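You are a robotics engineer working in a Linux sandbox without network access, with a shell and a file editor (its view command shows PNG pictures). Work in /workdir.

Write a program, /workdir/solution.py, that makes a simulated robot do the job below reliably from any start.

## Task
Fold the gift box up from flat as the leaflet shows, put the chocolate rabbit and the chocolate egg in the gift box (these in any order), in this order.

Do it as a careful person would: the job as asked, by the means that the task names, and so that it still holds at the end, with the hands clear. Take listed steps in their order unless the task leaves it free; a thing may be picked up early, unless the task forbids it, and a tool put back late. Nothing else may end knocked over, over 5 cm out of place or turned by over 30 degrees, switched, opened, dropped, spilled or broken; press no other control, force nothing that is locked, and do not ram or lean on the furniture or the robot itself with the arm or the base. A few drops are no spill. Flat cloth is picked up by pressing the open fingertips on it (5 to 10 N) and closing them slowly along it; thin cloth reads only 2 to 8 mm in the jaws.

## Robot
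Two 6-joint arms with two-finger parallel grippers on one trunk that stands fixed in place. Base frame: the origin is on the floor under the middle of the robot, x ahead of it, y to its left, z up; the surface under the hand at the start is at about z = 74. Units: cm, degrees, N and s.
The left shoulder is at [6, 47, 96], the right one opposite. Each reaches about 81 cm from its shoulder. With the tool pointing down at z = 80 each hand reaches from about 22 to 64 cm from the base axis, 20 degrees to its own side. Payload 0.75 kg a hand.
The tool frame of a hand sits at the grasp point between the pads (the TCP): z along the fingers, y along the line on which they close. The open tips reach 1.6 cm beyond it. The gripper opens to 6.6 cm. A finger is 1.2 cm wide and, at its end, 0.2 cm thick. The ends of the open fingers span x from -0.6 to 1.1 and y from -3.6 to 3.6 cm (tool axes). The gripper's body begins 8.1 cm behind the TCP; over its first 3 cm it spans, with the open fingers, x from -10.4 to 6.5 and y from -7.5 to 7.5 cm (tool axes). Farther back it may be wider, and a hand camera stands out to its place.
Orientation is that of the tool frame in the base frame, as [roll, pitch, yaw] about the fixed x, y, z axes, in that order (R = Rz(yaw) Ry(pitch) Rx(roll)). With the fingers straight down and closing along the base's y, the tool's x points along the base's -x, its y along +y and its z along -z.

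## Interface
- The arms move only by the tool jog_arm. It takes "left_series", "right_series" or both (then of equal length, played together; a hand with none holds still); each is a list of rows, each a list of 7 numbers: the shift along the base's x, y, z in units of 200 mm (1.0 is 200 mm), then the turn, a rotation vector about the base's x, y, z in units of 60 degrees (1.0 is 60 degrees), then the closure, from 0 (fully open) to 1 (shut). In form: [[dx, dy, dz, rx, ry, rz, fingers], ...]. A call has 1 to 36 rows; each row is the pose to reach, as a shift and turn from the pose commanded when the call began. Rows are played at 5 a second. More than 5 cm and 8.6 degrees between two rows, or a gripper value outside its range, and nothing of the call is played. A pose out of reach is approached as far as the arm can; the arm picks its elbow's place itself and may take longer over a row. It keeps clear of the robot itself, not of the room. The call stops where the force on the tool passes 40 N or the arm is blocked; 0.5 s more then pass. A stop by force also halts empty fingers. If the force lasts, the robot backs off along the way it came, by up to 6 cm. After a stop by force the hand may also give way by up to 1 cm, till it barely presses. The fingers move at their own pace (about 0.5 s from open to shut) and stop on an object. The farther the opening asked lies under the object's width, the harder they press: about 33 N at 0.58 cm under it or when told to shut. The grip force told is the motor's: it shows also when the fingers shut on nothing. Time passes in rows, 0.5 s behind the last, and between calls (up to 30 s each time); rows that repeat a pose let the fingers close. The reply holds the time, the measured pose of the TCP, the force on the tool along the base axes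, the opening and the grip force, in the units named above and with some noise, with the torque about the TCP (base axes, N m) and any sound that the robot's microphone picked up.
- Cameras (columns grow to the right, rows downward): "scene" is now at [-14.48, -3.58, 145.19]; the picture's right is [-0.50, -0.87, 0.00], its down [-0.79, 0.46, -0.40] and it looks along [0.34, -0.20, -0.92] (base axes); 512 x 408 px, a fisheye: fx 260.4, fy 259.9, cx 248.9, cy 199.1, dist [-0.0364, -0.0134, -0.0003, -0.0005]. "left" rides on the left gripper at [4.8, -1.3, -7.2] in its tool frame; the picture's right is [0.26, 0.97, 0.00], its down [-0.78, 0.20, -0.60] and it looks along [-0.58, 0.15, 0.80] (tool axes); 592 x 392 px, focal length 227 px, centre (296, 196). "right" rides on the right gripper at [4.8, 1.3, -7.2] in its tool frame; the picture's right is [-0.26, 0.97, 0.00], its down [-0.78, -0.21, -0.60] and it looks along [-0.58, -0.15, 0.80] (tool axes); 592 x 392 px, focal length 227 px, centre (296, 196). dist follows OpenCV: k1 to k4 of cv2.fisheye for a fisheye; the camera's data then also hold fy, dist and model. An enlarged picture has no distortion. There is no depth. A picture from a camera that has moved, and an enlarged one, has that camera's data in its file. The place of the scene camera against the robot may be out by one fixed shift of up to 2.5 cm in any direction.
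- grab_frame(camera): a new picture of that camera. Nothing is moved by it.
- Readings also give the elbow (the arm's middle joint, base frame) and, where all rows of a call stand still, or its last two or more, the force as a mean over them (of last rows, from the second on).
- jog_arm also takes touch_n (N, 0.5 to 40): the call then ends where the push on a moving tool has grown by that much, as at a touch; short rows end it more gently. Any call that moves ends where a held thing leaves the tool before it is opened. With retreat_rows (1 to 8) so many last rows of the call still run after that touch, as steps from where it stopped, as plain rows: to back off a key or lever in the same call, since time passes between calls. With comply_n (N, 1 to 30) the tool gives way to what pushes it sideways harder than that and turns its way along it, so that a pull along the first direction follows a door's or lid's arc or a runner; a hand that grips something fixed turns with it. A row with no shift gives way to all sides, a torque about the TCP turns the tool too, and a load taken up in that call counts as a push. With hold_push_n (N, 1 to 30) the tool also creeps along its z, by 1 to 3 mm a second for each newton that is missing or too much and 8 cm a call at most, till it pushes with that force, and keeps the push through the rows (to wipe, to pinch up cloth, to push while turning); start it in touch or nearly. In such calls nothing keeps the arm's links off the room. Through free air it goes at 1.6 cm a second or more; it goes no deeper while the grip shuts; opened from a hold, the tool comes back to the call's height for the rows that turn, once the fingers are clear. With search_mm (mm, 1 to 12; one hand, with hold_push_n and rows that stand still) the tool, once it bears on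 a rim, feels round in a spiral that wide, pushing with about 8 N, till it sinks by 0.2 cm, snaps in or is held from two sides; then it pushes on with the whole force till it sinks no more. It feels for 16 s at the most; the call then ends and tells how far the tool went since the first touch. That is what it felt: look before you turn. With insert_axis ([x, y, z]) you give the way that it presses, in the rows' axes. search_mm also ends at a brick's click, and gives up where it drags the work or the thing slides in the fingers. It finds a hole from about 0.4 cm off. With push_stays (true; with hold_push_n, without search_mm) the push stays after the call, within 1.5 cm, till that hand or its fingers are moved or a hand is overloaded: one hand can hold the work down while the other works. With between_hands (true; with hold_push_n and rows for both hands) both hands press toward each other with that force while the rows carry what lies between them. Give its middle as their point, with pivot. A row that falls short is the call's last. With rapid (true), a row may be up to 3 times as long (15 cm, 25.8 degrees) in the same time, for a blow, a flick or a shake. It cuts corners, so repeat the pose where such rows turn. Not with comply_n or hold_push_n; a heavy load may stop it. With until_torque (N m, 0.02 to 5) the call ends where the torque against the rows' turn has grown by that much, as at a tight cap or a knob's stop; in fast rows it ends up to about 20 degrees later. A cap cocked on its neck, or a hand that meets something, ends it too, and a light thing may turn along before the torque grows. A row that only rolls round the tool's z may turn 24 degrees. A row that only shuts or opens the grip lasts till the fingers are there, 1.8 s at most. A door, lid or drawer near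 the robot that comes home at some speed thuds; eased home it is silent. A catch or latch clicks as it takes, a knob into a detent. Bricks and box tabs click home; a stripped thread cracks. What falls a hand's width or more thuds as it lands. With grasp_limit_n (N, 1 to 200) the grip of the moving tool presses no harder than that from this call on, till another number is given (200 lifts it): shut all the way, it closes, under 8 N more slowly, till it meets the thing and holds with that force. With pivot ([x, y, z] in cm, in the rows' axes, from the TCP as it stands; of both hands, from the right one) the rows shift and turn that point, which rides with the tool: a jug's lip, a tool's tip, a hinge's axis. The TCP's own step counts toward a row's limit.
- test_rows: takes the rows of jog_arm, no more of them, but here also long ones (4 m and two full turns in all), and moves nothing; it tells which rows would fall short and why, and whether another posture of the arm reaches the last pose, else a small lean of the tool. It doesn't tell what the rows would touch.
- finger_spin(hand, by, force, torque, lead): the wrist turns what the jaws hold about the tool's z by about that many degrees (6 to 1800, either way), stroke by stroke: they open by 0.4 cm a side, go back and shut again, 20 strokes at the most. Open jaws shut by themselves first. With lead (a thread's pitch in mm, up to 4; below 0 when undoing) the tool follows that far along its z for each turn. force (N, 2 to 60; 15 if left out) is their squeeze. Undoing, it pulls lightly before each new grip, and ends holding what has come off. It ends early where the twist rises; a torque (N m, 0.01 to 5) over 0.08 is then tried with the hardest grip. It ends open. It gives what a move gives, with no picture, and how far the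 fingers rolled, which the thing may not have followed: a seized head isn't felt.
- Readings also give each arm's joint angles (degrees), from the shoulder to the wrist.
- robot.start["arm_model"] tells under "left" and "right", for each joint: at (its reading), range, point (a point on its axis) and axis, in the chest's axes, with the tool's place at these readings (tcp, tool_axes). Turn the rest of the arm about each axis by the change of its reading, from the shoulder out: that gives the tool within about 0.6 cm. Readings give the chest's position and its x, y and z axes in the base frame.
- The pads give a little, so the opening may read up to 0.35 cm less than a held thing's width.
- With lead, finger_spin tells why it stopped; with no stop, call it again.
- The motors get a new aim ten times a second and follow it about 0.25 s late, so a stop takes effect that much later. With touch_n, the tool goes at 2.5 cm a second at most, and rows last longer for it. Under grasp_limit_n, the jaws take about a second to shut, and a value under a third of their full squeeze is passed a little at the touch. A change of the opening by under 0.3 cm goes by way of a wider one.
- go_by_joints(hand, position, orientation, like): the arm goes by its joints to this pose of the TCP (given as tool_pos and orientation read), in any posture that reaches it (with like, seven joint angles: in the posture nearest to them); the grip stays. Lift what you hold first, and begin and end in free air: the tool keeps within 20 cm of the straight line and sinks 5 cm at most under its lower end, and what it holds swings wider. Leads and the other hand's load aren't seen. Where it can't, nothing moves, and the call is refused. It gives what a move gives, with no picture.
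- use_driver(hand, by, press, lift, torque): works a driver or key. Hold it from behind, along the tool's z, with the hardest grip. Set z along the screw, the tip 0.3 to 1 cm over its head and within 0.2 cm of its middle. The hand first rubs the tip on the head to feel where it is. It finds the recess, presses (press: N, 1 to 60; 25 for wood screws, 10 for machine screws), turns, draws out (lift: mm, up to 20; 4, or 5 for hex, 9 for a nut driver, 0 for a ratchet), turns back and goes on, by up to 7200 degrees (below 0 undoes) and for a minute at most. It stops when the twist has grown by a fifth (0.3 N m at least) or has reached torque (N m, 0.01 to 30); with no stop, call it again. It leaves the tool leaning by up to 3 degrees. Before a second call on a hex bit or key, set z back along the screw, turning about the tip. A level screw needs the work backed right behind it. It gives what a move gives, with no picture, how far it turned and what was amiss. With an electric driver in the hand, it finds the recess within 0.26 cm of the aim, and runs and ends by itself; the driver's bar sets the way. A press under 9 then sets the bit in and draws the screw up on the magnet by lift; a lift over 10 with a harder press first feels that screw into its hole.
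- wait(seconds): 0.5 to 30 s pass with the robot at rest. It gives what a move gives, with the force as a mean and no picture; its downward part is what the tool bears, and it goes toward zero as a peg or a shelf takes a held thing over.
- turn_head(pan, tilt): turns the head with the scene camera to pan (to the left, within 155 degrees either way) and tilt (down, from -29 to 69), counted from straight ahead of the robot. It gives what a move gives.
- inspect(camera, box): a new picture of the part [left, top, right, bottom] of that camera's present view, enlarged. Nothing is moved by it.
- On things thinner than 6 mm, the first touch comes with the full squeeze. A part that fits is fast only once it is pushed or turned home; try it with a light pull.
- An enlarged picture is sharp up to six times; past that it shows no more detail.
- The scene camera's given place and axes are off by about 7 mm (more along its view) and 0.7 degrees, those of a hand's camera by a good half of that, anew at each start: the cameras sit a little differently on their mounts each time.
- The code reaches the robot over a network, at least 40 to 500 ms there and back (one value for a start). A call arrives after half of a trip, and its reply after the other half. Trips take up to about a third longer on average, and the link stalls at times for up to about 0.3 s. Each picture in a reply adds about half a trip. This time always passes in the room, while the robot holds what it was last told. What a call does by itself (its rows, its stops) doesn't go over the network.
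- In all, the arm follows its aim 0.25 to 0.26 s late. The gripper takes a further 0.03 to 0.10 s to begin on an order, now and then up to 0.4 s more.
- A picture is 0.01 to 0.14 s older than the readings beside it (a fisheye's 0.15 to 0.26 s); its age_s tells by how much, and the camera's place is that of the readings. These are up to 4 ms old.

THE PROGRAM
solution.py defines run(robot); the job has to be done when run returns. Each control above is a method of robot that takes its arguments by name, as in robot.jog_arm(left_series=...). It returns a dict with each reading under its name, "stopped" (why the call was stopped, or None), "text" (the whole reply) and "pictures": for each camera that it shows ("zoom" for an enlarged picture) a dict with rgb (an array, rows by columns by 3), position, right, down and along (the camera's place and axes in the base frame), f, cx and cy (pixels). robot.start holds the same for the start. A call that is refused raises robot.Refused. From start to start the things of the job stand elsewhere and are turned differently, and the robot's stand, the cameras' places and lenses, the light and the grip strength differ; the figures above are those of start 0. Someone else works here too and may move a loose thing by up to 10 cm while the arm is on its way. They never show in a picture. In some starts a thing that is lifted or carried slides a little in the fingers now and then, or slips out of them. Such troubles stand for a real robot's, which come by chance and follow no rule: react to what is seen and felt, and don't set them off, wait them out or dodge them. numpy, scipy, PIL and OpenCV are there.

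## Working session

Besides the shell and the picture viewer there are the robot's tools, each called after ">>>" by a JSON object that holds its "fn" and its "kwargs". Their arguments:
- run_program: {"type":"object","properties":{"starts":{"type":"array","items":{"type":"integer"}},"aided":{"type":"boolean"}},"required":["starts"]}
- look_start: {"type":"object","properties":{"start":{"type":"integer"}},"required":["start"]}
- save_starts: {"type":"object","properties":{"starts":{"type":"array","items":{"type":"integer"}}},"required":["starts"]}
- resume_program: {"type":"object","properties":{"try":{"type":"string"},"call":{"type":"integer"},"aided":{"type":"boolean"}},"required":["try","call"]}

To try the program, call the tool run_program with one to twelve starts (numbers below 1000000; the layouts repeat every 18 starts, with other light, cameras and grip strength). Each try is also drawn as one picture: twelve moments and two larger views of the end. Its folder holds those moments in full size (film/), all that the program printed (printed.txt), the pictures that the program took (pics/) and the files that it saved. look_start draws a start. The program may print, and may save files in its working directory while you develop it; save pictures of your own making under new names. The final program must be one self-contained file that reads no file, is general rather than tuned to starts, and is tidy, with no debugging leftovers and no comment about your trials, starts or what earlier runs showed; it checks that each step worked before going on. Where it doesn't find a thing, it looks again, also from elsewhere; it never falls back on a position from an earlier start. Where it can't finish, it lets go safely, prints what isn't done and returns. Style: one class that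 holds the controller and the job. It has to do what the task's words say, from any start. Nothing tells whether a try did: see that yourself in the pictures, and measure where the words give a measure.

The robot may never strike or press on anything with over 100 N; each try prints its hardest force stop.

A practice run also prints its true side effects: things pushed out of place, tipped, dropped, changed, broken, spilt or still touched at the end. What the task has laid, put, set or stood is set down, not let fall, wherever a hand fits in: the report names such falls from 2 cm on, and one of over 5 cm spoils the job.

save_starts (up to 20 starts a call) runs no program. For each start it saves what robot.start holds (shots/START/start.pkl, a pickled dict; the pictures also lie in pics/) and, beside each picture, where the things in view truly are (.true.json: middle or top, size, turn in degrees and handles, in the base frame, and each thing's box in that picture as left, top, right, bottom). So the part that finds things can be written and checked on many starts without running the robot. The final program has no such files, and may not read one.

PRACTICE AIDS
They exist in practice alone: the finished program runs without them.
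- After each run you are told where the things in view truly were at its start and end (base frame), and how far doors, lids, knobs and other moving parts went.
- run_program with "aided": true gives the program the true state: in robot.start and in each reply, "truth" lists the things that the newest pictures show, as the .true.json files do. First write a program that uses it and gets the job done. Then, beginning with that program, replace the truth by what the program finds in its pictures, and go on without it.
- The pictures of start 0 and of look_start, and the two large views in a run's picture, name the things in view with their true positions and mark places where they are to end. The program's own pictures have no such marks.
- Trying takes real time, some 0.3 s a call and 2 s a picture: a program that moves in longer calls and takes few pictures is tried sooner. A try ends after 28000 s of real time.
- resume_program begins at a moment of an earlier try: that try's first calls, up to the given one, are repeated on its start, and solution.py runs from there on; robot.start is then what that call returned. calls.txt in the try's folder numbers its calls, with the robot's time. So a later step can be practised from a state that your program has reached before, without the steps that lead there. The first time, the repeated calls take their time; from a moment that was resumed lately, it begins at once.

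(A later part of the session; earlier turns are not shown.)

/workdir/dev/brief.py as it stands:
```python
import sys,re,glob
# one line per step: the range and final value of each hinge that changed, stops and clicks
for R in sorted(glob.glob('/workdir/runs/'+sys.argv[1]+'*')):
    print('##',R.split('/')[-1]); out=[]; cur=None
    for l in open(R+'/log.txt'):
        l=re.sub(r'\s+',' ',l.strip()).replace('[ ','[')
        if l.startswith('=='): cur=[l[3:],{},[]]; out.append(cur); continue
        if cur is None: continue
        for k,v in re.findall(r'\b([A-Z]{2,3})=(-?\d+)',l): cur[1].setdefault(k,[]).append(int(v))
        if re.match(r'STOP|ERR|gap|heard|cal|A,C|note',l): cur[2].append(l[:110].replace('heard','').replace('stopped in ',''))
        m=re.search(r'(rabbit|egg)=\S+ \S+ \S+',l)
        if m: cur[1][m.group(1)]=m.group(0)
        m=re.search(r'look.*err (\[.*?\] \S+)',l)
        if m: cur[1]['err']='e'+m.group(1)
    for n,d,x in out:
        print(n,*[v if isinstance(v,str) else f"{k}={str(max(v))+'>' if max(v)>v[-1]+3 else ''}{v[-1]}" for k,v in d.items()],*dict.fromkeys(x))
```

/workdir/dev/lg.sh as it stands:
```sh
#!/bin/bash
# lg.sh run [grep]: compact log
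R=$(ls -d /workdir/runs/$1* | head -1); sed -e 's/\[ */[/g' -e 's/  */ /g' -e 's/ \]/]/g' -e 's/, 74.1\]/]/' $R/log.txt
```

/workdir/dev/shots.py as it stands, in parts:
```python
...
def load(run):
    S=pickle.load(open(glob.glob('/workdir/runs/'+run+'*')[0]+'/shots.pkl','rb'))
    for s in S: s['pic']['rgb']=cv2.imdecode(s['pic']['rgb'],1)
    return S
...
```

```bash
cd /workdir; awk '/== curl_flap\(1/{f=1} f' runs/071_start3/log.txt | cut -c1-170 | head -120
```

```text
== curl_flap(1,) #227
#228 l[ 0.1 14.9 11. ] e[ 0.1 -0.1 -0. ] F13 w6.6 r[-0.2 10.8 11. ] e[-0.2 -0.2 -0. ] F15 w0.0
#229 l[ 0.1 20.4  1.3] e[ 0.1  0.1 -0.2] F8 w6.6
#230 r[-0.1  3.2  1.4] e[-0.1 -0.1 -0.1] F6 w0.0
#231 r[-0.1  3.2  0.6] e[-0.1 -0.1  0.1] F10 w0.0
#232 r[-0.1  3.1  0.5] e[-0.1 -0.2  0.1] F20 w0.0
#233 r[-0.1  3.2  0.5] e[-0.1 -0.1 -0. ] F22 w0.0
#234 r[-0.   3.3  0.5] e[-0. -0.  0.] F14 w0.0
#235 glance [-0.  0.] err [-0.1  0.1]
#236 l[-0.3 20.5  0.2] e[-0.3  0.3  0.1] F19 w6.6
#237 l[-0.3 20.5  0.2] e[-0.3  0.3  0.1] F24 w6.6
#238 l[ 0.  19.4  0.1] e[0.  0.2 0. ] F25 w6.6
#239 l[ 0.1 19.3  0.1] e[0.1 0.1 0. ] F24 w6.6
#240 l[ 0.3 17.2  4.2] e[ 0.3 -0.4  0.3] F10 w6.6 LIW=33 LWT=25
#241 l[ 0.2 19.1  4.3] e[ 0.2 -0.2  0.2] F16 w6.6 LIW=12 LWT=8
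#242 l[-0.1 20.2  0.4] e[-0.1 -0.1  0.1] F13 w6.6
#243 l[ 0.1 18.3  1.9] e[ 0.1 -0.2  0.3] F11 w6.6 LIW=18 LOW=3 LWT=13
#244 l[ 0.1 16.6  3.4] e[0.1 0.  0.1] F15 w6.6 LIW=28 LOW=8 LWT=22
#245 l[ 0.1 14.2  3.7] e[ 0.1 -0.1  0.1] F19 w6.6 LIW=35 LWT=55
#246 l[ 0.2 12.5  3.1] e[ 0.2 -0.1 -0. ] F18 w6.6 LIW=31 LOW=5 LWT=94
#247 l[ 0.1 11.8  2.8] e[ 0.1 -0.1  0.1] F16 w6.6 LBE=80 LIW=29 LWT=106
#248 l[ 0.  11.2  1.7] e[ 0.  -0.1 -0.2] F16 w6.6 LBE=90 LOW=-0 LWT=128
#250 l[ 0.2 15.8  3.8] e[ 0.2 -0.2  0.3] F18 w6.6 LIW=16 LWT=78
== lift_end(1,) #250
#251 l[ 0.1 14.1  5. ] e[ 0.1 -0.1  0. ] F15 w4.0
#252 l[ 0.1 14.1  2.3] e[ 0.1 -0.   0.1] F15 w4.0
#253 l[ 0.1 14.2  2.3] e[0.1 0.1 0.1] F13 w0.2 LIW=11
#254 l[ 0.4 12.4  5.5] e[0.4 0.1 0.3] F22 w0.2 LIW=8 LOW=39 LWT=63
#255 l[ 0.3 13.4  4.4] e[0.3 0.1 0.3] F19 w0.2 LOW=25 LWT=68
#256 l[ 0.1 13.3  4.4] e[ 0.1 -0.   0.3] F16 w5.3 LIW=12 LOW=17
== brace_walls(-1, False) #256
#257 r[-0.1  3.2  7.6] e[-0.1 -0.1  0.1] F7 w0.0
#258 r[0.  8.8 7.5] e[ 0.  -0.1  0. ] F4 w6.6
#259 glance [ 0.1 -0. ] err [-0.1  0.1]
#260 r[0.  8.7 6.3] e[ 0.  -0.2  0.1] F6 w6.6
#261 r[0.1 8.8 5.3] e[ 0.1 -0.1  0.1] F6 w6.6
#262 r[0.2 9.1 4.8] e[ 0.2  0.2 -0.4] F8 w6.6
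#263 r[0.2 9.  4.5] e[ 0.2  0.1 -0.1] F11 w5.7 BW=82
#264 r[0.2 8.9 4.3] e[ 0.2  0.  -0.1] F13 w4.9 RFE=89
#265 r[0.2 9.  4.3] e[ 0.2  0.1 -0.1] F19 w4.8 BW=84 FW=83
#266 r[0.2 9.  4.3] e[ 0.2  0.1 -0.1] F14 w4.9
#267 glance [ 0.1 -0. ] err [-0.1  0.1]
== roll_end(1,) #267
#268 l[-0.1 13.1  3.9] e[-0.1 -0.1 -0.1] F6 w6.6
#269 l[-0.  12.7  2.5] e[-0.  -0.2 -0. ] F13 w6.6
#270 l[0.2 9.7 3.8] e[ 0.2 -0.1  0.3] F10 w6.6 box=[35.5, 4.0, 74.4]-89,2 LOW=27 RBE=97 RFE=91 ROW=2
#271 l[0.1 7.6 6.3] e[ 0.1 -0.1  0.3] F10 w6.6 box=[35.6, 3.8, 75.7]-89,10 BW=87 LOW=33 RBE=106 RFE=100 ROW=10
#272 l[-0.   6.9  6.1] e[-0.  -0.1  0. ] F16 w6.6 LOW=31
#273 l[-0.2  7.9  5.3] e[-0.2 -0.  -0. ] F3 w4.3 box=[35.5, 3.7, 76.1]-89,12 FW=85 LIW=16 LOW=23 RBE=109 RFE=102 ROW=12
#274 l[-0.2  8.1  4.1] e[-0.2  0.2 -0.2] F7 w4.3 box=[35.6, 3.8, 75.5]-89,8 LOW=27 RBE=105 RFE=98 ROW=8
#275 l[-0.2  8.   3.6] e[-0.2  0.1 -0.3] F11 w4.3 box=[35.6, 3.7, 75.2]-89,7 LOW=31 ROW=7
#276 l[-0.1  7.9  3.1] e[-0.1  0.2 -0.4] F16 w4.2 LOW=39
#277 l[-0.1  7.9  2.6] e[-0.1  0.2 -0.4] F18 w4.2 box=[35.5, 3.5, 74.9]-88,5 LOW=48 LWT=67 ROW=5
#278 l[0.  8.1 1.7] e[ 0.   0.3 -0.3] F17 w4.1 box=[35.5, 3.3, 74.6]-88,3 LIW=34 LOW=56 LWT=57 RFE=101 ROW=3
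#279 l[0.2 8.  1.3] e[0.2 0.2 0.1] F19 w3.8 box=[35.5, 2.1, 74.7]-88,3 BW=91 FW=89 LIW=67 LOW=53 LWT=37 RBE=123 RFE=116
== latch(1,) #279
#280 l[0.2 8.1 1.5] e[ 0.2 -0.2  0.3] F14 w3.8 LOW=50
#281 l[0.1 8.1 1.7] e[ 0.1 -0.5  0.5] F21 w3.8 LOW=48 LWT=39 RFE=118 ROW=5
#282 l[0.1 8.8 1.6] e[ 0.1 -0.2  0.4] F15 w2.2 box=[35.4, 2.4, 74.6]-88,3 BW=89 LBE=87 LFE=86 LIW=28 LOW=57 LWT=40 RBE=119 RFE=113 ROW=3
#283 l[0.1 8.9 0.8] e[ 0.1 -0.1  0.3] F14 w2.1 box=[35.3, 2.5, 74.1]-88,0 FW=87 LIW=32 LOW=61 LWT=35 RBE=115 RFE=109 ROW=1
#284 l[-0.   9.1  0.3] e[-0.   0.1 -0.2] F8 w3.0 LOW=51 LWT=55
   STOP stopped in row 5 (left hand): the held thing left the tool; the commanded pose is now the measured one
#286 l[0.  8.4 1.8] e[ 0.   0.1 -0.2] F4 w3.0 box=[35.4, 2.1, 74.7]-88,3 BW=92 FW=90 LBE=88 LFE=88 LIW=28 LOW=54 LWT=51 RBE=125 RFE=118 ROW=4
#287 l[-0.2  8.3  1. ] e[-0.2 -0.   0.1] F6 w2.4 box=[35.3, 1.9, 74.2]-87,1 LIW=25 LOW=60 LWT=45 ROW=1
#288 l[-0.   8.2  1.2] e[-0.  -0.4  0.3] F24 w2.1 LIW=31 LOW=62 LWT=33
#289 l[-0.2  8.4  1.4] e[-0.2 -0.6  0.5] F25 w2.1 box=[35.2, 2.2, 74.5]-88,2 RBE=123 RFE=116
#290 l[-0.2  8.5  1. ] e[-0.2 -0.5  0.5] F13 w2.0 box=[35.2, 2.3, 74.1]-88,0 BW=90 FW=88 LOW=64 LWT=30 RBE=120 RFE=113
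#291 l[-0.2  9.1  0.3] e[-0.2  0.1 -0.2] F11 w3.0 LOW=49 LWT=53
#292 l[-0.2  8.4  2.1] e[-0.2  0.1  0.1] F7 w3.0 box=[35.2, 2.1, 74.5]-87,2 BW=92 FW=90 LIW=28 LOW=56 LWT=49 RBE=126 RFE=119
#293 l[-0.4  8.4  1.3] e[-0.4  0.1 -0.1] F14 w2.4 box=[35.1, 2.0, 74.1]-87,0 LIW=25 LOW=60 LWT=42
#294 l[-0.   8.2  1.7] e[-0.  -0.5  0.3] F24 w1.7 LIW=22 LOW=68 LWT=28 RBE=123 RFE=116
#295 l[-0.1  8.2  1.9] e[-0.1 -0.8  0.5] F24 w1.1 box=[35.2, 2.5, 74.4]-88,2 LIW=19 LOW=76 LWT=15 RBE=120 RFE=112
#296 l[-0.1  8.2  1.4] e[-0.1 -0.8  0.9] F22 w0.6 box=[35.2, 2.8, 74.1]-88,0 BW=89 LFE=89 LIW=16 LOW=86 LWT=-0 RBE=116 RFE=109
#297 l[-0.1  8.9  0.3] e[-0.1 -0.1 -0.2] F10 w3.0 LIW=31 LOW=57 LWT=26
#298 l[-0.1  8.3  2. ] e[-0.1  0.  -0. ] F9 w3.0 LOW=66 RBE=119 RFE=111
#299 l[-0.1  8.3  1. ] e[-0.1  0.  -0. ] F6 w2.4 LOW=68
#300 l[0.1 8.4 1.2] e[ 0.1 -0.3  0.2] F17 w1.5 box=[35.3, 2.5, 74.3]-89,1 LIW=28 LOW=71 LWT=20 RBE=121
#301 l[0.  8.2 1.4] e[ 0.  -0.8  0.4] F23 w1.0 LIW=26 LOW=76 LWT=8
#302 l[-0.1  8.2  1.1] e[-0.1 -0.8  0.6] F21 w0.7 LOW=81 LWT=1 RBE=116 RFE=109
#303 l[-0.1  8.9  0.3] e[-0.1 -0.1 -0.2] F10 w3.0 LIW=33 LOW=58 LWT=25
#304 l[0.1 8.2 2.1] e[ 0.1 -0.1  0.1] F6 w3.0 LOW=67 RBE=119 RFE=112
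#305 l[0.2 8.8 8.7] e[ 0.2 -0.2  0.2] F9 w3.0 LOW=47 LWT=27 RBE=121
#306 l[0.2 8.8 8.8] e[ 0.2 -0.2  0.3] F10 w3.0 r[0.6 8.9 4. ] e[ 0.4 -0.  -0.4] F9 w5.0
#307 r[0.3 8.8 9.1] e[ 0.1 -0.1  0.1] F9 w5.0 BW=79 FW=81 LOW=45 RBE=94 RFE=88
#308 l[ 2.  20.7 14.4] e[ 0.1 -0.2  0.4] F13 w3.0 r[-0.3 21.2 14.1] e[0.1 0.1 0.1] F16 w5.0
#309 look [35.1  2.5] 2.2 scale 0.999 err [-0.2  0.1] 1.2 
== curl_flap(-1,) #309
#310 r[-0.  15.  10.9] e[-0.   0.  -0.1] F8 w6.6 l[ 0.1 10.8 11. ] e[ 0.1 -0.2 -0. ] F13 w0.0
#311 r[ 0.2 20.6  1.4] e[ 0.2  0.3 -0.1] F7 w6.6
#312 l[0.  3.1 1.5] e[ 0.  -0.2 -0. ] F7 w0.0
#313 l[-0.1  3.2  0.6] e[-0.1 -0.1  0.1] F6 w0.0
#314 l[-0.1  3.2  0.4] e[-0.1 -0.1 -0. ] F13 w0.0
#315 l[-0.1  3.2  0.5] e[-0.1 -0.1 -0. ] F21 w0.0
#316 l[-0.1  3.2  0.5] e[-0.1 -0.1 -0. ] F14 w0.0
#317 glance [0. 0.] err [-0.1  0.1]
#318 r[-0.2 20.1  0. ] e[-0.2 -0.1 -0. ] F13 w6.6
#319 r[-0.  20.2 -0.2] e[-0.   0.  -0.3] F8 w6.6
#320 r[-0.1 19.3  0.1] e[-0.1  0.1  0. ] F26 w6.6
#321 r[-0.2 19.2  0.1] e[-0.2  0.   0. ] F18 w6.6
#322 r[-0.3 16.8  4.1] e[-0.3 -0.7  0.2] F7 w6.6 RIW=40 RWT=18
#323 r[-0.3 19.1  4. ] e[-0.3 -0.2 -0. ] F18 w6.6 RIW=18 RWT=6
#324 r[-0.3 20.   0.4] e[-0.3 -0.3  0. ] F11 w6.6
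#325 r[-0.3 18.3  1.6] e[-0.3 -0.2 -0. ] F8 w6.6 RIW=23 RWT=9
#326 r[-0.3 16.3  3.5] e[-0.3 -0.3  0.1] F18 w6.6 RIW=38 ROW=7 RWT=18
#327 r[-0.4 14.   3.7] e[-0.4 -0.3  0.2] F20 w6.6 RIW=71 ROW=9 RWT=22
#328 r[-0.4 12.7  3.1] e[-0.4  0.  -0. ] F18 w6.6 RIW=107 ROW=6
#329 r[-0.2 11.9  2.6] e[-0.2 -0.  -0.1] F17 w6.6 RIW=129 ROW=2 RWT=18
#330 r[-0.1 11.2  1.6] e[-0.1 -0.1 -0.3] F15 w6.6 RIW=148 ROW=0
#332 r[-0.1 15.9  3.7] e[-0.1 -0.1  0.1] F17 w6.6 RIW=89 RWT=9
== lift_end(-1,) #332
#333 r[-0.2 13.9  5. ] e[-0.2 -0.2  0. ] F15 w4.0
#334 r[-0.2 14.   2.3] e[-0.2 -0.2  0.1] F16 w4.0
#335 r[-0.2 14.3  2.2] e[-0.2  0.1  0. ] F9 w0.2 RWT=6
#336 r[-0.1 12.2  5.5] e[-0.1 -0.1  0.3] F25 w0.2 RIW=64 ROW=42 RWT=7
#337 r[-0.1 13.4  4.2] e[-0.1  0.1  0.1] F20 w0.2 RIW=75 ROW=23
#338 r[-0.1 13.3  4.2] e[-0.1 -0.   0.1] F18 w5.3 ROW=18
== brace_walls(1, True) #338
#339 l[0.4 3.2 8. ] e[ 0.4 -0.1  0.5] F9 w0.0
#340 l[0.2 8.9 7.7] e[ 0.2 -0.   0.2] F8 w0.0
#341 glance [0.2 0.2] err [-0.1  0.1]
```

```bash
cd /workdir; python3 dev/brief.py 071 | grep -E "##|raise_wall|ears|right_w"; python3 dev/brief.py 069 | grep -E "##|raise_wall|right_w"; dev/lg.sh 071_start3 | sed -n 101,123p | cut -c1-150; ls runs | grep 038; head -c 2500 runs/038*/log.txt
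```

```text
## 071_start3
raise_wall(-1,) #99 FW=135>81 e[-0.2 0.1] 1.5 gap -0.3
raise_wall(1,) #131 BW=131>79 e[-0.1 0.1] 1.2
fold_ears(1, (1, -1)) #153 LBE=160>72 BW=76>65 LFE=165>91 FW=76 e[-0.2 0. ] 1.2
fold_ears(-1, (-1, 1)) #180 BW=76>63 RBE=168>74 FW=82>73 RFE=158>87 e[-0.2 0. ] 1.1
right_walls(-1,) #207 FW=92>81 BW=79 RBE=110>94 RFE=104>87 e[-0.1 0.1] 1.1
## 071_start8
raise_wall(-1,) #99 BW=136>82 LBE=-1 RBE=-1 e[0. -0.1] 0.1
raise_wall(1,) #131 FW=135>80 e[0. -0.] 0.4
fold_ears(1, (1, -1)) #153 RFE=163>71 FW=73 RBE=163>90 BW=90>74 e[-0. -0.] 0.3
fold_ears(-1, (-1, 1)) #180 LFE=165>72 FW=75 LBE=160>88 BW=85>74 e[0.1 -0. ] 0.3
right_walls(-1,) #207 BW=88>82 FW=86>79 LBE=104>88 LFE=105>91 e[0. -0.] 0.2
## 069_start17
raise_wall(-1,) #84 FW=138>83 ROW=0 LFE=-1 RFE=-1 e[-0. -0.3] 0.1 gap 0.2 gap -0.2 gap 0.1
raise_wall(1,) #114 BW=135>80 e[0. -0.3] -0.1 gap 0.2 gap 0.3
right_walls(1,) #194 BW=87>80 FW=89>83 e[-0.1 -0.3] -0.3
## 069_start3
raise_wall(-1,) #85 FW=128>77 ROW=0 e[-0.2 0.3] 1.5 gap -0.0
raise_wall(1,) #115 BW=134>80 e[-0.2 0.3] 1.4
right_walls(1,) #186 BW=89>80 FW=86>78 e[-0.1 0.3] 1.4
## 069_start8
raise_wall(-1,) #103 BW=138>83 LBE=-1 RBE=-1 e[0.1 0. ] 0.3 gap -0.3 gap 0.3
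raise_wall(1,) #133 FW=135>81 LFE=-1 RFE=-1 e[0. -0.] 0.2 gap -0.0 gap 0.1
right_walls(1,) #204 FW=86>82 BW=90>83 e[0.1 -0.1] 0.3
== raise_wall(-1,) #99
#100 r[0. 15.1 10.8] e[0. 0.1 -0.2] F6 w6.6 l[0.2 11. 11.] e[0.2 -0. 0.] F14 w0.0
#101 r[11.9 3. 1.5] e[-0.1 0. -0.] F15 w6.6
#102 l[0.8 1.6 1.6] e[0.1 0.1 0.1] F7 w0.0
#103 l[0.8 1.5 0.6] e[0.1 -0. 0.2] F13 w0.0
#104 l[0.8 1.5 0.6] e[0.1 -0. 0.1] F13 w0.0
#105 l[0.8 1.5 0.5] e[0.1 -0. -0.] F20 w0.0
#106 l[0.8 1.5 0.5] e[0.1 -0. -0.] F13 w0.0
#107 glance none err [-0.2 0.2]
#108 r[12. 2.8 0.2] e[-0. -0.2 0.1] F8 w6.6
#109 r[12. 2.8 0.2] e[-0. -0.2 0.1] F17 w6.5
#110 r[10.7 3. 0.3] e[-0.1 0. 0.] F14 w6.6
#111 r[10.2 3.1 0.8] e[-0.3 0.1 0.] F14 w6.6 l[0.8 1.5 0.5] e[0.1 0. -0.] F17 w0.0 FW=19
 gap -0.3
#112 r[8. 2.8 3.] e[0.3 -0.2 -0.] F22 w6.6 box=[37.6, 3.9]-91,0 FW=58
#113 r[3.9 2.7 2.6] e[-0. -0.3 0.3] F10 w6.6 FW=127
#114 r[3.8 2.8 2.2] e[0.4 -0.2 0.1] F18 w6.6 FW=135
#116 r[9. 3.1 3.5] e[0. 0.1 0.] F19 w6.6 l[0.9 1.7 0.5] e[0.2 0.2 -0.] F9 w0.0 FW=81
#117 r[8.9 5. 8.1] e[-0.1 -0. 0.1] F17 w6.6
#118 l[0.9 1.7 0.5] e[0.2 0.2 0.] F9 w0.0 r[9. 5.1 8.2] e[-0. 0.1 0.2] F15 w6.6
#119 l[1. 1.5 9.2] e[0.3 -0. 0.2] F9 w0.0 r[8.8 4.9 9.3] e[-0.2 -0.1 0.3] F10 w6.6
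#120 l[-0.3 21. 14.4] e[0.2 -0.1 0.4] F14 w0.0 r[0.2 20.8 14.4] e[-0.2 -0. 0.4] F9 w6.6
#121 look [37.3 4.] 0.5 scale 0.998 err [-0.2 0.1] 1.5 
038_start0
#44 l [ 0.1 10.  11.1] e[ 0.1 -0.   0.1] F[ 14. -10.  -4.] w0.0 r [  0.1 -10.   11.1] e[ 0.1 -0.   0.1] F[13. 15. -4.] w6.6  box[37.0, 4.3, 74.1]-89.0,0 BW=12 FW=14
#45 r [-12.   -3.    1.5] e[ 0. -0. -0.] F[ -7. -13.   7.] w6.6 
#46 l [0.4 1.6 1.5] e[-0.3  0.1 -0. ] F[-1.  3.  5.] w0.0 
#47 l [0.4 1.5 0.3] e[-0.3 -0.   0. ] F[-11.  11.   8.] w0.0  box[37.1, 4.3, 74.1]-89.0,0
#48 l [0.6 1.4 0.3] e[-0.1 -0.1 -0. ] F[ 4. -7. 20.] w0.0  box[37.1, 4.2, 74.1]-89.0,0
#49 l [0.5 1.4 0.3] e[-0.2 -0.1 -0. ] F[  9. -10.  14.] w0.0 
#50 r [-11.2  -2.8   0.4] e[-0.4  0.2  0.2] F[-12. -15.  10.] w6.6 
#51 r [-10.1  -3.1   0.9] e[ 0.4 -0.1  0.1] F[ -8.  -5. -10.] w6.6 l [0.5 1.5 0.3] e[-0.2 -0.  -0. ] F[ 3. -4. 13.] w0.0  FW=20
#52 r [-7.9 -2.8  3.1] e[-0.2  0.2  0. ] F[-17. -16.   5.] w6.6  box[37.2, 4.3, 74.1]-89.0,0 FW=60
#53 r [-4.1 -2.7  2.4] e[-0.2  0.3  0.1] F[-13.  -8.   9.] w6.6  FW=134
#54 r [-3.9 -2.7  2.3] e[-0.8  0.3  0.2] F[-17. -15.  12.] w6.6  FW=139 LFE=-9 RFE=-9
#55 r [-3.7 -2.7  2. ] e[-0.8  0.3  0.5] F[-15. -13.  22.] w6.6  FW=145 LFE=-23 RFE=-23
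STOP stopped in row 3 (right hand): the force on the tool passed its limit at 40 N (the readings are from after the stop); the commanded pose is now the measured one []
#56 r [-3.6 -2.6  2. ] e[0. 0. 0.] F[-1.  0.  4.] w6.6  box[37.3, 4.4, 74.1]-89.0,0 FW=147 LFE=-32 RFE=-32
ERR stopped
```

```bash
cd /workdir; python3 - <<'E'
import json,glob
f=sorted(glob.glob('shots/0/*.true.json'))[0]
d=json.load(open(f))
L=d if isinstance(d,list) else d.get('things',d)
for t in L: print(json.dumps(t)[:420])
E
```

```text
Traceback (most recent call last):
  File "<stdin>", line 2, in <module>
IndexError: list index out of range
```

```bash
cd /workdir; for r in 069_start3 069_start8 069_start17 071_start8; do echo "## $r"; dev/lg.sh $r | awk '/== curl_flap/{f=1;print;next} /== /{f=0} f' | grep -E "==|[LR](IW|WT)=" | sed -e 's/ F[0-9]* w6.6//' | cut -c1-100 | head -24; done
```

```text
## 069_start3
== curl_flap(1,) #201
#212 l[0.4 17.2 4.3] e[0.4 -0.3 0.4] LIW=21 LWT=36
#213 l[0.2 19. 4.3] e[0.2 -0.3 0.3] LIW=6 LWT=14
#215 l[0.1 18.4 1.9] e[0.1 -0.1 0.3] LIW=9 LOW=4 LWT=19
#216 l[0.3 16.4 3.7] e[0.3 -0.2 0.3] LIW=18 LOW=9 LWT=34
#217 l[0.2 14.2 3.8] e[0.2 -0.1 0.2] LIW=20 LWT=64
#218 l[0.2 12.7 3.1] e[0.2 0.1 -0.] LIW=17 LOW=5 LWT=102
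#219 l[0.1 12. 2.7] e[0.1 0.1 0.1] LBE=79 LWT=116
#220 l[0.1 11.4 1.7] e[0.1 0.1 -0.2] LBE=90 LOW=-0 LWT=138
#222 l[0.2 15.8 3.8] e[0.2 -0.2 0.2] F17 w6.5 LIW=8 LWT=84
## 069_start8
== curl_flap(1,) #219
#230 l[0.2 17.3 4.2] e[0.2 -0.4 0.3] RIW=20 RWT=34
#231 l[0.1 19.2 4.2] e[0.1 -0.1 0.2] RIW=6 RWT=14
#233 l[0.1 18.5 1.8] e[0.1 -0. 0.2] RIW=9 ROW=3 RWT=19
#234 l[0.3 16.5 3.6] e[0.3 -0.1 0.3] RIW=18 ROW=7 RWT=35
#235 l[0.3 14. 3.8] e[0.3 -0.3 0.3] RWT=71
#236 l[0.3 12.6 3.2] e[0.3 -0.1 0.1] RIW=17 ROW=3 RWT=105
#237 l[0.3 12.1 2.7] e[0.3 0.2 0.1] RFE=78 ROW=1 RWT=121
#238 l[0.3 11.4 1.8] e[0.3 0.1 -0.] RBE=93 RFE=93 RWT=142
#240 l[0.1 16. 3.7] e[0.1 -0. 0.2] RBE=92 RFE=91 RIW=8 RWT=86
== curl_flap(-1,) #272
#283 r[-0.2 17.5 3.9] e[-0.2 -0.1 -0.] LIW=20 LWT=32
#284 r[0.1 19.3 4.1] e[0.1 0. -0.] LIW=6 LWT=13
#286 r[0.1 18.6 1.5] e[0.1 0.1 -0.2] LIW=9 LWT=17
#287 r[-0.2 16.7 3.4] e[-0.2 0.1 0.] LIW=18 LOW=7 LWT=31
#288 r[-0.2 14.4 3.7] e[-0.2 0.1 0.1] LWT=62
#289 r[0.1 12.7 3.1] e[0.1 0.1 -0.] LOW=3 LWT=102
#290 r[0. 12.1 2.5] e[0. 0.2 -0.2] LFE=77 LIW=16 LOW=0 LWT=120
#291 r[0. 11.5 1.7] e[0. 0.2 -0.2] LBE=93 LFE=93 LWT=142
#293 r[0.1 16.1 3.4] e[0.1 0.1 -0.2] LBE=91 LFE=90 LIW=8 LWT=86
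## 069_start17
== curl_flap(1,) #209
#220 l[0.2 17.4 4.1] e[0.2 -0.3 0.1] LIW=20 LWT=34
#221 l[0.1 19.1 4.1] e[0.1 -0.2 0.] LIW=6 LWT=14
#223 l[0. 18.5 1.7] e[0. 0. 0.] LIW=9 LOW=3 LWT=18
#224 l[0.2 16.6 3.3] e[0.2 0. -0.] LIW=18 LOW=8 LWT=33
#225 l[0.2 14.1 3.7] e[0.2 -0.2 0.1] LWT=70
#226 l[0.1 12.6 3.1] e[0.1 -0. -0.] LOW=5 LWT=106
#227 l[0.1 12.1 2.6] e[0.1 0.2 -0.1] LBE=81 LIW=16 LOW=3 LWT=121
#228 l[0.1 11.6 1.7] e[0.1 0.3 -0.2] LBE=93 LFE=93 LOW=-0 LWT=142
#230 l[0.1 16. 3.6] e[0.1 0. 0.] LFE=90 LIW=8 LWT=86
== curl_flap(-1,) #261
#268 r[0.2 20.9 -0.1] e[0.2 0.3 -0.1] LIW=97
#272 r[-0. 17.3 3.8] e[-0. -0.3 -0.] RIW=18 ROW=5 RWT=31
#273 r[-0. 19.2 3.9] e[-0. -0.1 -0.] RIW=6 ROW=0 RWT=12
#275 r[0. 18.5 1.4] e[0. -0. -0.1] RIW=9 ROW=2 RWT=18
#276 r[-0.1 16.7 3.1] e[-0.1 0.1 -0.1] RIW=17 ROW=9 RWT=31
#277 r[-0.1 14.3 3.4] e[-0.1 -0. 0.] ROW=7 RWT=67
#278 r[-0. 12.8 2.8] e[-0. 0.1 -0.2] ROW=3 RWT=104
#279 r[0.1 12.1 2.3] e[0.1 0.2 -0.2] RBE=78 RIW=15 RWT=120
#280 r[0.1 11.5 1.4] e[0.1 0.2 -0.4] RBE=91 ROW=-0 RWT=141
#282 r[-0. 15.9 3.3] e[-0. -0.1 -0.1] RBE=90 RIW=7 RWT=86
## 071_start8
== curl_flap(1,) #227
#240 l[0. 17.3 4.2] e[0. -0.4 0.3] RIW=35 RWT=22
#241 l[-0. 19.1 4.2] e[-0. -0.2 0.1] RIW=13 RWT=6
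#243 l[0.1 18.3 1.8] e[0.1 -0.2 0.2] RIW=21 ROW=2 RWT=13
#244 l[0.1 16.4 3.5] e[0.1 -0.2 0.1] RIW=34 ROW=7 RWT=22
#245 l[0.1 14.2 3.7] e[0.1 -0.1 0.2] RIW=43 RWT=50
#246 l[0.2 12.4 3.1] e[0.2 -0.2 -0.1] RIW=38 ROW=4 RWT=92
#247 l[0.1 11.8 2.6] e[0.1 -0.2 -0.] RFE=83 ROW=2 RWT=109
#248 l[0. 11.1 1.7] e[0. -0.2 -0.2] RBE=96 RFE=96 RIW=36 RWT=129
#250 l[0.1 15.8 3.7] e[0.1 -0.2 0.1] RBE=90 RFE=90 RIW=20 RWT=79
== curl_flap(-1,) #310
#323 r[-0.2 17.3 4.] e[-0.2 -0.2 0.1] box=[35.3, 3.2]93,0 LIW=17 LWT=33
#324 r[-0.1 19.3 4.1] e[-0.1 0. 0.] LIW=4 LWT=13
#326 r[-0.2 18.7 1.6] e[-0.2 0.2 -0.] LWT=15
#327 r[-0.2 17.1 3.3] e[-0.2 0.5 -0.] LIW=17 LWT=36
#328 r[-0.1 14.3 3.8] e[-0.1 0. 0.3] LOW=8 LWT=61
#329 r[-0.1 12.7 3.] e[-0.1 0.1 -0.1] LIW=14 LOW=-0 LWT=102
#330 r[-0.1 12.1 2.6] e[-0.1 0.1 -0.1] LWT=118
#331 r[-0.1 11.3 1.8] e[-0.1 -0. -0.1] F13 w6.5 LBE=90 LWT=141
#333 r[0. 16. 3.6] e[0. -0. 0.] F18 w6.5 LBE=88 LIW=6 LWT=85
```

```bash
cd /workdir; ls runs/069_start3 runs/071_start3; for r in 069_start3 071_start3 071_start8; do dev/lg.sh $r | awk '/== curl_flap/{f=1;print;next} /== /{f=0} f' | sed -n '8,14p' | cut -c1-100; done; grep -n "def flap3" -A32 dev/sk.py | cut -c1-220
```

```text
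runs/069_start3:
calls.txt
film
film.png
log.txt
pics
printed.txt
shots.pkl
solution.py
states.pkl

runs/071_start3:
calls.txt
film
film.png
log.txt
pics
printed.txt
shots.pkl
solution.py
states.pkl
#208 l[0. 20.7 0.] e[0. 0.1 0.] F14 w6.6
#209 l[0. 20.7 0.] e[0. 0.1 0.] F18 w6.6
#210 l[0.2 19.4 0.1] e[0.2 0.2 0.1] F22 w6.6
#211 l[0.3 19.3 0.1] e[0.3 0.1 -0.] F14 w6.6
#212 l[0.4 17.2 4.3] e[0.4 -0.3 0.4] F9 w6.6 LIW=21 LWT=36
#213 l[0.2 19. 4.3] e[0.2 -0.3 0.3] F17 w6.6 LIW=6 LWT=14
#214 l[-0. 20.3 0.4] e[-0. 0. 0.1] F14 w6.6
#234 r[-0. 3.3 0.5] e[-0. -0. 0.] F14 w0.0
#235 glance [-0. 0.] err [-0.1 0.1]
#236 l[-0.3 20.5 0.2] e[-0.3 0.3 0.1] F19 w6.6
#237 l[-0.3 20.5 0.2] e[-0.3 0.3 0.1] F24 w6.6
#238 l[0. 19.4 0.1] e[0. 0.2 0.] F25 w6.6
#239 l[0.1 19.3 0.1] e[0.1 0.1 0.] F24 w6.6
#240 l[0.3 17.2 4.2] e[0.3 -0.4 0.3] F10 w6.6 LIW=33 LWT=25
#234 r[0.2 3.3 0.5] e[0.2 -0. -0.] F15 w0.0
#235 glance [0.1 0.1] err [0. 0.]
#236 l[0.1 20.3 -0.1] e[0.1 0.1 -0.2] F8 w6.6
#237 l[-0. 20.2 -0.2] e[-0. 0. -0.2] F8 w6.6
#238 l[0.1 19.4 0.] e[0.1 0.2 -0.] F28 w6.6
#239 l[0.1 19.4 0.] e[0.1 0.2 -0.] F25 w6.6
#240 l[0. 17.3 4.2] e[0. -0.4 0.3] F8 w6.6 RIW=35 RWT=22
201:    def flap3(s,k,N=7):
202-        P=s.P; O=s.O; h,o=HAND[k],HAND[-k]; R=O(0,10*k,0)
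203-        s.turn({h:R,o:O(0,-22*k,-90*k)},y=12); s.off[h]=A(0.25,3.3*k,1.6)
204-        s.air(**{h:[(P(0,20.6*k,9),R,0),(P(0,20.6*k,1.5),)]})
205-        s.hold(o,0,-3.3*k,O(0,-22*k,-90*k),z=8,F=17)
206-        Y=lambda l,*a:{h:[(P(0,k*y,z0+z),O(0,l*k,0)) for y,z in a]}
207-        s.go(step=.5,**{h:[(P(0,20.6*k,0),)]}); z0=s.loc(s.tip(h))[2]
208-        s.go(step=.5,**Y(10,(19.2,-0.1)),F={h:(0,-4*k,-2)})
209-        s.go(step=1,**Y(10,(19.2,-0.1),(19.2,-0.05),(19.2,0),(19.2,0.05)),F={h:(0,-N*k,-1)})
210-        y0=k*s.loc(s.tip(h))[1]; T=np.radians((2,5,9,14,20,27,34,41,48))
211-        s.go(step=1,dwell=10,**{h:[(P(0,k*(y0-5.2+5.2*np.cos(t)),z0+5.2*np.sin(t)),) for t in T]},F={h:[(0,-N*k*np.cos(t-.25),-N*np.sin(t-.25)) for t in T]})
212-        s.go(**Y(10,(19.3,4)),F={h:(0,0,0)})
213-        s.go(step=1.5,**Y(10,(20.6,2.5),(20.3,0.3)))
214-        s.go(step=.7,**Y(10,(19.05,0.35),(18.5,1.6)),F={h:(0,-1*k,0)})
215-        s.go(step=.7,**Y(10,(17.7,2.7),(16.6,3.3)),F={h:(0,-2*k,0)})
216-        def face(th,r=3.3):
217-            t=np.radians(th); return (14.15+r*np.cos(t)+0.15*np.sin(t),0.15+r*np.sin(t)-0.15*np.cos(t))
218-        s.go(step=.7,**Y(10,(15.3,3.6),(14.3,3.5)),F={h:(0,-3*k,0)})
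219-        s.go(step=.7,**Y(15,*map(face,(105,120))),F={h:(0,-2*k,-2)},dwell=2)
220-        s.go(step=.7,**Y(22,*map(face,(135,))),F={h:(0,-2*k,-3)},dwell=2)
221-        s.go(step=.7,**Y(22,*map(face,(145,152))),F={h:(0,-1.5*k,-4)},dwell=2)
222-        s.call('wait',seconds=8); s.snap(); s.report(h)
223-        s.zoom(P(0,11*k,2),30)
224-        s.go(step=1,**Y(22,*map(face,(135,120,105,90)),(16,3.5)),F={h:(0,0,0)})
225-        s.off[h]=A(0.25,0,1.6)
226-        s.go(**{h:[(P(0,14.15*k,5),O(0,10*k,0),0.4)]})
227-        s.air(**{h:[(P(0,14.15*k,2.2),O(0,0,0),0.4)]})
228-        s.go(**{h:[(None,None,1)]*4},opt=dict(grasp_limit_n=200))
229-        def on(th,lean,r=2.05):
230-            t,l=np.radians((th,lean)); return (P(0,k*(9.3+4.85*np.cos(t)+r*np.sin(l)),0.15+4.85*np.sin(t)+r*np.cos(l)),O(0,lean*k,0))
231-        s.go(step=1,**{h:[on(t,-t*0.5) for t in (8,16,24,32,40)]},F={h:(0,-1*k,3)},dwell=10)
232-        s.go(step=1,**{h:[on(t,-t*0.5) for t in (32,24)]},F={h:(0,0,0)})
233-        s.go(**{h:[(None,None,0.2)]*3})
```

```bash
cd /workdir; for r in 069_start3 069_start8 069_start17; do echo "## $r"; dev/lg.sh $r | awk '/== roll_end/{f=1;print;next} /== curl/{f=0} f' | cut -c1-130 | head -42 | grep -v "look\| r\[.* r\[\| l\[.* r\["; done 2>&1 | head -120; grep -n "def roll_end" -A28 runs/069_start3/solution.py | tail -22
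```

```text
## 069_start3
== roll_end(1,) #228
#229 l[0.1 13.3 4.] e[0.1 0.1 -0.] F6 w6.5
#230 l[-0.1 12.9 2.6] e[-0.1 -0. 0.1] F14 w6.5
#231 l[0.1 9.6 3.8] e[0.1 -0.2 0.3] F11 w6.6 LOW=33
#232 l[-0.1 7.6 6.] e[-0.1 -0.1 0.] F13 w6.6 LOW=74
#233 l[0. 6.9 6.1] e[0. -0.2 0.] F13 w6.6 LOW=84
#234 l[0.1 8. 5.3] e[0.1 -0.1 -0.] F6 w4.1 LOW=81
#235 l[0.1 8. 4.3] e[0.1 -0.1 0.1] F9 w4.2 LIW=12 LOW=78 LWT=79
#236 l[0.2 7.7 4.1] e[0.2 -0.3 0.3] F16 w4.2 LFE=98 LIW=17 LOW=81 LWT=77
#237 l[0.3 7.5 3.9] e[0.3 -0.4 0.5] F7 w4.2 FW=80 LBE=98 LFE=106 LIW=19 LOW=86
#238 l[0.4 7.3 3.7] e[0.4 -0.5 0.7] F18 w4.2 BW=83 FW=84 LBE=107 LFE=116 LOW=92
 STOP stopped in row 7 (left hand): the force on the tool passed its limit at 40 N (the readings are from after the stop); the com
#239 l[0.8 7.4 3.8] e[0. 0. 0.] F2 w3.9 FW=86 LBE=99 LFE=113 LIW=42 LWT=65
ERR roll_end stopped in row 7 (left hand): the force on the tool passed its limit at 40 N (the readings are from after the stop); 
## 069_start8
== roll_end(1,) #246
#247 l[0.2 13.3 3.9] e[0.2 0.1 -0.1] F6 w6.6
#248 l[0.3 12.9 2.5] e[0.3 -0. -0.] F14 w6.6
#249 l[0.1 9.7 3.8] e[0.1 -0.1 0.3] F10 w6.6 ROW=36
#250 l[0. 7.6 5.9] e[0. -0.1 -0.1] F13 w6.6 ROW=79
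#251 l[0.1 7. 6.1] e[0.1 -0.2 0.] F16 w6.6 RBE=94 RFE=96 ROW=91
#252 l[0. 8.1 5.2] e[0. -0. -0.1] F5 w4.2 RBE=91 RFE=93 ROW=89
#253 l[-0. 8.2 3.9] e[-0. 0.2 -0.4] F8 w4.2 FW=84 RFE=91 RIW=18 ROW=82 RWT=86
 STOP stopped in row 3 (left hand): the held thing left the tool; the commanded pose is now the measured one
#255 l[0.2 8. 3.7] e[0.2 -0. -0.1] F16 w4.1 BW=86 FW=86 RBE=102 RFE=100 RIW=12 ROW=89 RWT=89
#256 l[0.1 7.7 3.4] e[0.1 -0.2 -0.1] F9 w4.1 BW=88 RBE=104 RFE=102 RIW=25 ROW=91 RWT=86
#257 l[-0.2 7.7 2.8] e[-0.2 -0.1 -0.2] F13 w4.1 BW=89 FW=88 RBE=95 RFE=94 RWT=99
#258 l[-0.1 7.8 1.9] e[-0.1 -0.2 0.] F15 w3.4 RBE=93 RIW=43
#259 l[-0. 7.7 1.] e[-0. -0.3 0.3] F13 w3.3 RFE=91 RIW=50
== latch(1,) #259
#260 l[0. 8. 0.9] e[0. -0.3 0.1] F9 w2.6 RBE=90 RIW=60 ROW=89
#261 l[-0. 8.4 1.] e[-0. -0.3 0.3] F9 w1.8 BW=84 FW=84 RIW=92 RWT=76
#262 l[0.1 8.8 1.1] e[0.1 -0.2 0.3] F16 w0.8 RIW=110 RWT=70
#263 l[0.1 8.9 1.] e[0.1 -0.1 0.3] F14 w2.2 RIW=108
#264 l[0.2 8.9 8.7] e[0.2 -0.1 0.2] F10 w2.2
== seat(1,) #264
#265 l[-0.1 8.8 6.5] e[-0.1 0. 0.3] F6 w0.0
#266 l[-0.1 8.8 5.3] e[-0.1 -0. 0.2] F7 w0.0
#267 l[-0.1 8.8 5.3] e[-0.1 -0. 0.1] F17 w0.0
#268 l[0. 8.9 8.7] e[0. 0.1 0.2] F9 w0.0
#270 r[-0.2 3.5 8.9] e[-0.2 0.2 -0.1] F8 w0.0
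== roll_end(-1,) #299
#300 r[-0.1 13.3 3.8] e[-0.1 0.1 -0.2] F5 w6.6
#301 r[-0.1 12.9 2.4] e[-0.1 0. -0.1] F23 w6.6
#302 r[0.1 9.9 3.7] e[0.1 0.1 0.2] F10 w6.6 LOW=28
#303 r[0.1 7.7 5.8] e[0.1 0. -0.1] F10 w6.6 LOW=71
#304 r[0. 6.9 6.2] e[0. -0.3 0.1] F8 w6.6 LOW=86
#305 r[0.1 8.2 5.1] e[0.1 0.1 -0.2] F5 w4.2 LOW=79 LWT=80
#306 r[0. 8.2 4.3] e[0. 0.1 0.] F12 w4.2 LIW=11 LOW=76 LWT=90
#307 r[0. 7.8 4.] e[0. -0.2 0.2] F14 w4.2 LBE=98 LFE=98 LIW=16 LOW=81 LWT=88
#308 r[0.1 7.6 3.6] e[0.1 -0.3 0.2] F11 w4.2 BW=88 FW=88 LBE=109 LFE=109 LIW=26 LOW=88 LWT=83
#309 r[0.1 7.3 3.4] e[0.1 -0.4 0.4] F18 w4.1 BW=91 FW=92 LBE=103 LFE=113 LIW=28 LOW=91
 STOP stopped in row 7 (right hand): the held thing left the tool; the commanded pose is now the measured one
#311 r[-0. 7.7 2.1] e[-0. -0.3 0.2] F7 w3.4 LBE=92 LFE=93 LIW=42 LOW=89 LWT=99
## 069_start17
== roll_end(1,) #236
#237 l[0.1 13.3 3.9] e[0.1 0.1 -0.1] F6 w6.6
#238 l[0.1 13. 2.5] e[0.1 0.1 -0.] F14 w6.6
#239 l[0.1 9.8 3.6] e[0.1 -0. 0.] F11 w6.6 LOW=34
#240 l[0. 7.7 5.7] e[0. -0. -0.2] F13 w6.6 LOW=79
#241 l[0.1 7. 6.1] e[0.1 -0.1 -0.] F12 w6.6 LBE=99 LFE=95 LOW=91
#242 l[0.1 8.1 5.2] e[0.1 -0. -0.] F6 w4.1 LBE=95 LFE=90 LOW=89
#243 l[-0. 8.2 4.1] e[-0. 0.1 -0.2] F8 w4.2 LBE=92 LIW=10 LOW=86 LWT=80
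#244 l[-0. 8. 3.6] e[-0. -0. -0.2] F14 w4.1 BW=83 LBE=97 LFE=92 LIW=16 LOW=89 LWT=82
#245 l[0. 7.8 3.3] e[0. -0. -0.1] F15 w4.1 LBE=99 LFE=98 LIW=26 LOW=91
#246 l[0.1 7.8 2.8] e[0.1 0. -0.2] F14 w4.1 BW=86 FW=86 LBE=89 LFE=89 LIW=23 LOW=87 LWT=97
#247 l[0.1 7.8 2.] e[0.1 -0.2 0.1] F15 w3.4 LIW=40 LWT=99
#248 l[0.2 7.8 1.] e[0.2 -0.2 0.2] F18 w3.4 LIW=50
== latch(1,) #248
#249 l[0.2 8.1 0.9] e[0.2 -0.2 0.1] F18 w2.5 LIW=61
#250 l[0.2 8.5 1.] e[0.2 -0.1 0.2] F16 w1.7 BW=84 FW=84 LIW=91 LWT=78
#251 l[0.2 8.9 1.] e[0.2 -0.1 0.3] F17 w0.9 box=[37.1, 3.6]-88,0 LIW=109 LOW=90 LWT=71
 heard: click, click
#252 l[0.2 8.9 1.] e[0.2 -0.1 0.3] F11 w2.3 LIW=99 LWT=80
#253 l[0.3 9. 8.5] e[0.3 -0. 0.] F9 w2.3
== seat(1,) #253
#254 l[0. 8.8 6.2] e[0. -0. 0.] F7 w0.0
#255 l[-0. 8.8 5.3] e[-0. -0. 0.1] F8 w0.0
#256 l[-0. 8.8 5.2] e[-0. -0. 0.1] F14 w0.0
#257 l[0.1 8.7 8.5] e[0.1 -0.1 0.] F10 w0.0 LWT=82
#259 r[-0. 3.3 9.] e[-0. -0. -0.] F10 w0.0
== roll_end(-1,) #288
#289 r[-0. 13.2 3.9] e[-0. -0. -0.1] F5 w6.6
#290 r[0.1 12.9 2.4] e[0.1 0. -0.1] F15 w6.6
#291 r[-0. 9.7 3.5] e[-0. -0.1 0.] F11 w6.6 ROW=34
#292 r[0.1 7.7 5.7] e[0.1 -0.1 -0.3] F12 w6.6 ROW=75
#293 r[0. 6.8 6.3] e[0. -0.3 0.2] F10 w6.6 ROW=89
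#294 r[-0.1 7.9 5.3] e[-0.1 -0.2 0.1] F5 w4.1 ROW=86
#295 r[-0.1 8.1 4.1] e[-0.1 0. -0.2] F7 w4.2 RIW=5 ROW=80 RWT=82
#296 r[0. 8.2 3.5] e[0. 0.1 -0.3] F13 w4.2 RBE=93 RFE=93 RIW=8 ROW=76 RWT=93
#297 r[-0.1 7.8 3.4] e[-0.1 -0. -0.] F19 w4.2 RBE=102 RFE=102 RIW=11 ROW=83 RWT=90
#298 r[-0.2 7.6 3.3] e[-0.2 -0.2 0.3] F19 w4.2 BW=87 FW=87 RBE=110 RFE=110 RIW=12 ROW=88 RWT=89
#299 r[-0.4 7.6 3.1] e[-0.4 -0.4 1.2] F21 w3.5 BW=89 FW=89 RIW=51 ROW=91 RWT=67
 STOP stopped in row 5 (right hand): the held thing left the tool; the commanded pose is now the measured one
761-                         0.15 + radius * sin(angle) - 0.2 * cos(angle))
762-
763-        def close(push, *places):
764-            """Bring the inner finger to places, the arm first and then the jaws, the outer one on the wall."""
765-            points, opening = [], self.hands[k].opening
766-            for y, z, lean in places:
767-                narrower = (9.65 - y) / cos(lean)
768-                point = outer(9.65, z - narrower * sin(lean), lean, narrower)
769-                points, opening = points + [(*point[:4], opening), point], narrower
770-            self.work(k, *points, push=push, dwell=1)
771-
772-        self.work(k, outer(15.5, 4, 10), outer(15.8, 2))
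773-        self.work(k, outer(15.5, 0.5), free=True)
774-        self.work(k, outer(13.2, 0.5), outer(12.4, 1.5), push=(0, -2, 1), step=0.7)
775-        self.work(k, *map(face, (40, 50, 60, 70, 78), (3.5, 3.6, 3.7, 3.8, 3.9)), push=(0, -3, 0), step=0.7, dwell=1)
776-        self.work(k, outer(9.65, 4.0, 40), step=0.3, dwell=3)
777-        close((0, -2, 0), (5.1, 7.8, 40), (5.6, 7.4, 40), (6.1, 7.0, 40), (6.5, 6.6, 40))
778-        close((0, -1, -2), (6.5, 6.1, 40), (6.5, 5.6, 40))
779-        for place in ((6.4, 5.1, 38), (6.1, 4.5, 31), (5.9, 3.8, 23)):
780-            close((0, 0, -4), place)
781-        close((0, 0, -2), (6.1, 3.0, 17), (6.3, 2.2, 10))
782-        close((0, 0, 0), (6.3, 1.3, 4), (6.3, 0.75, 0))
```

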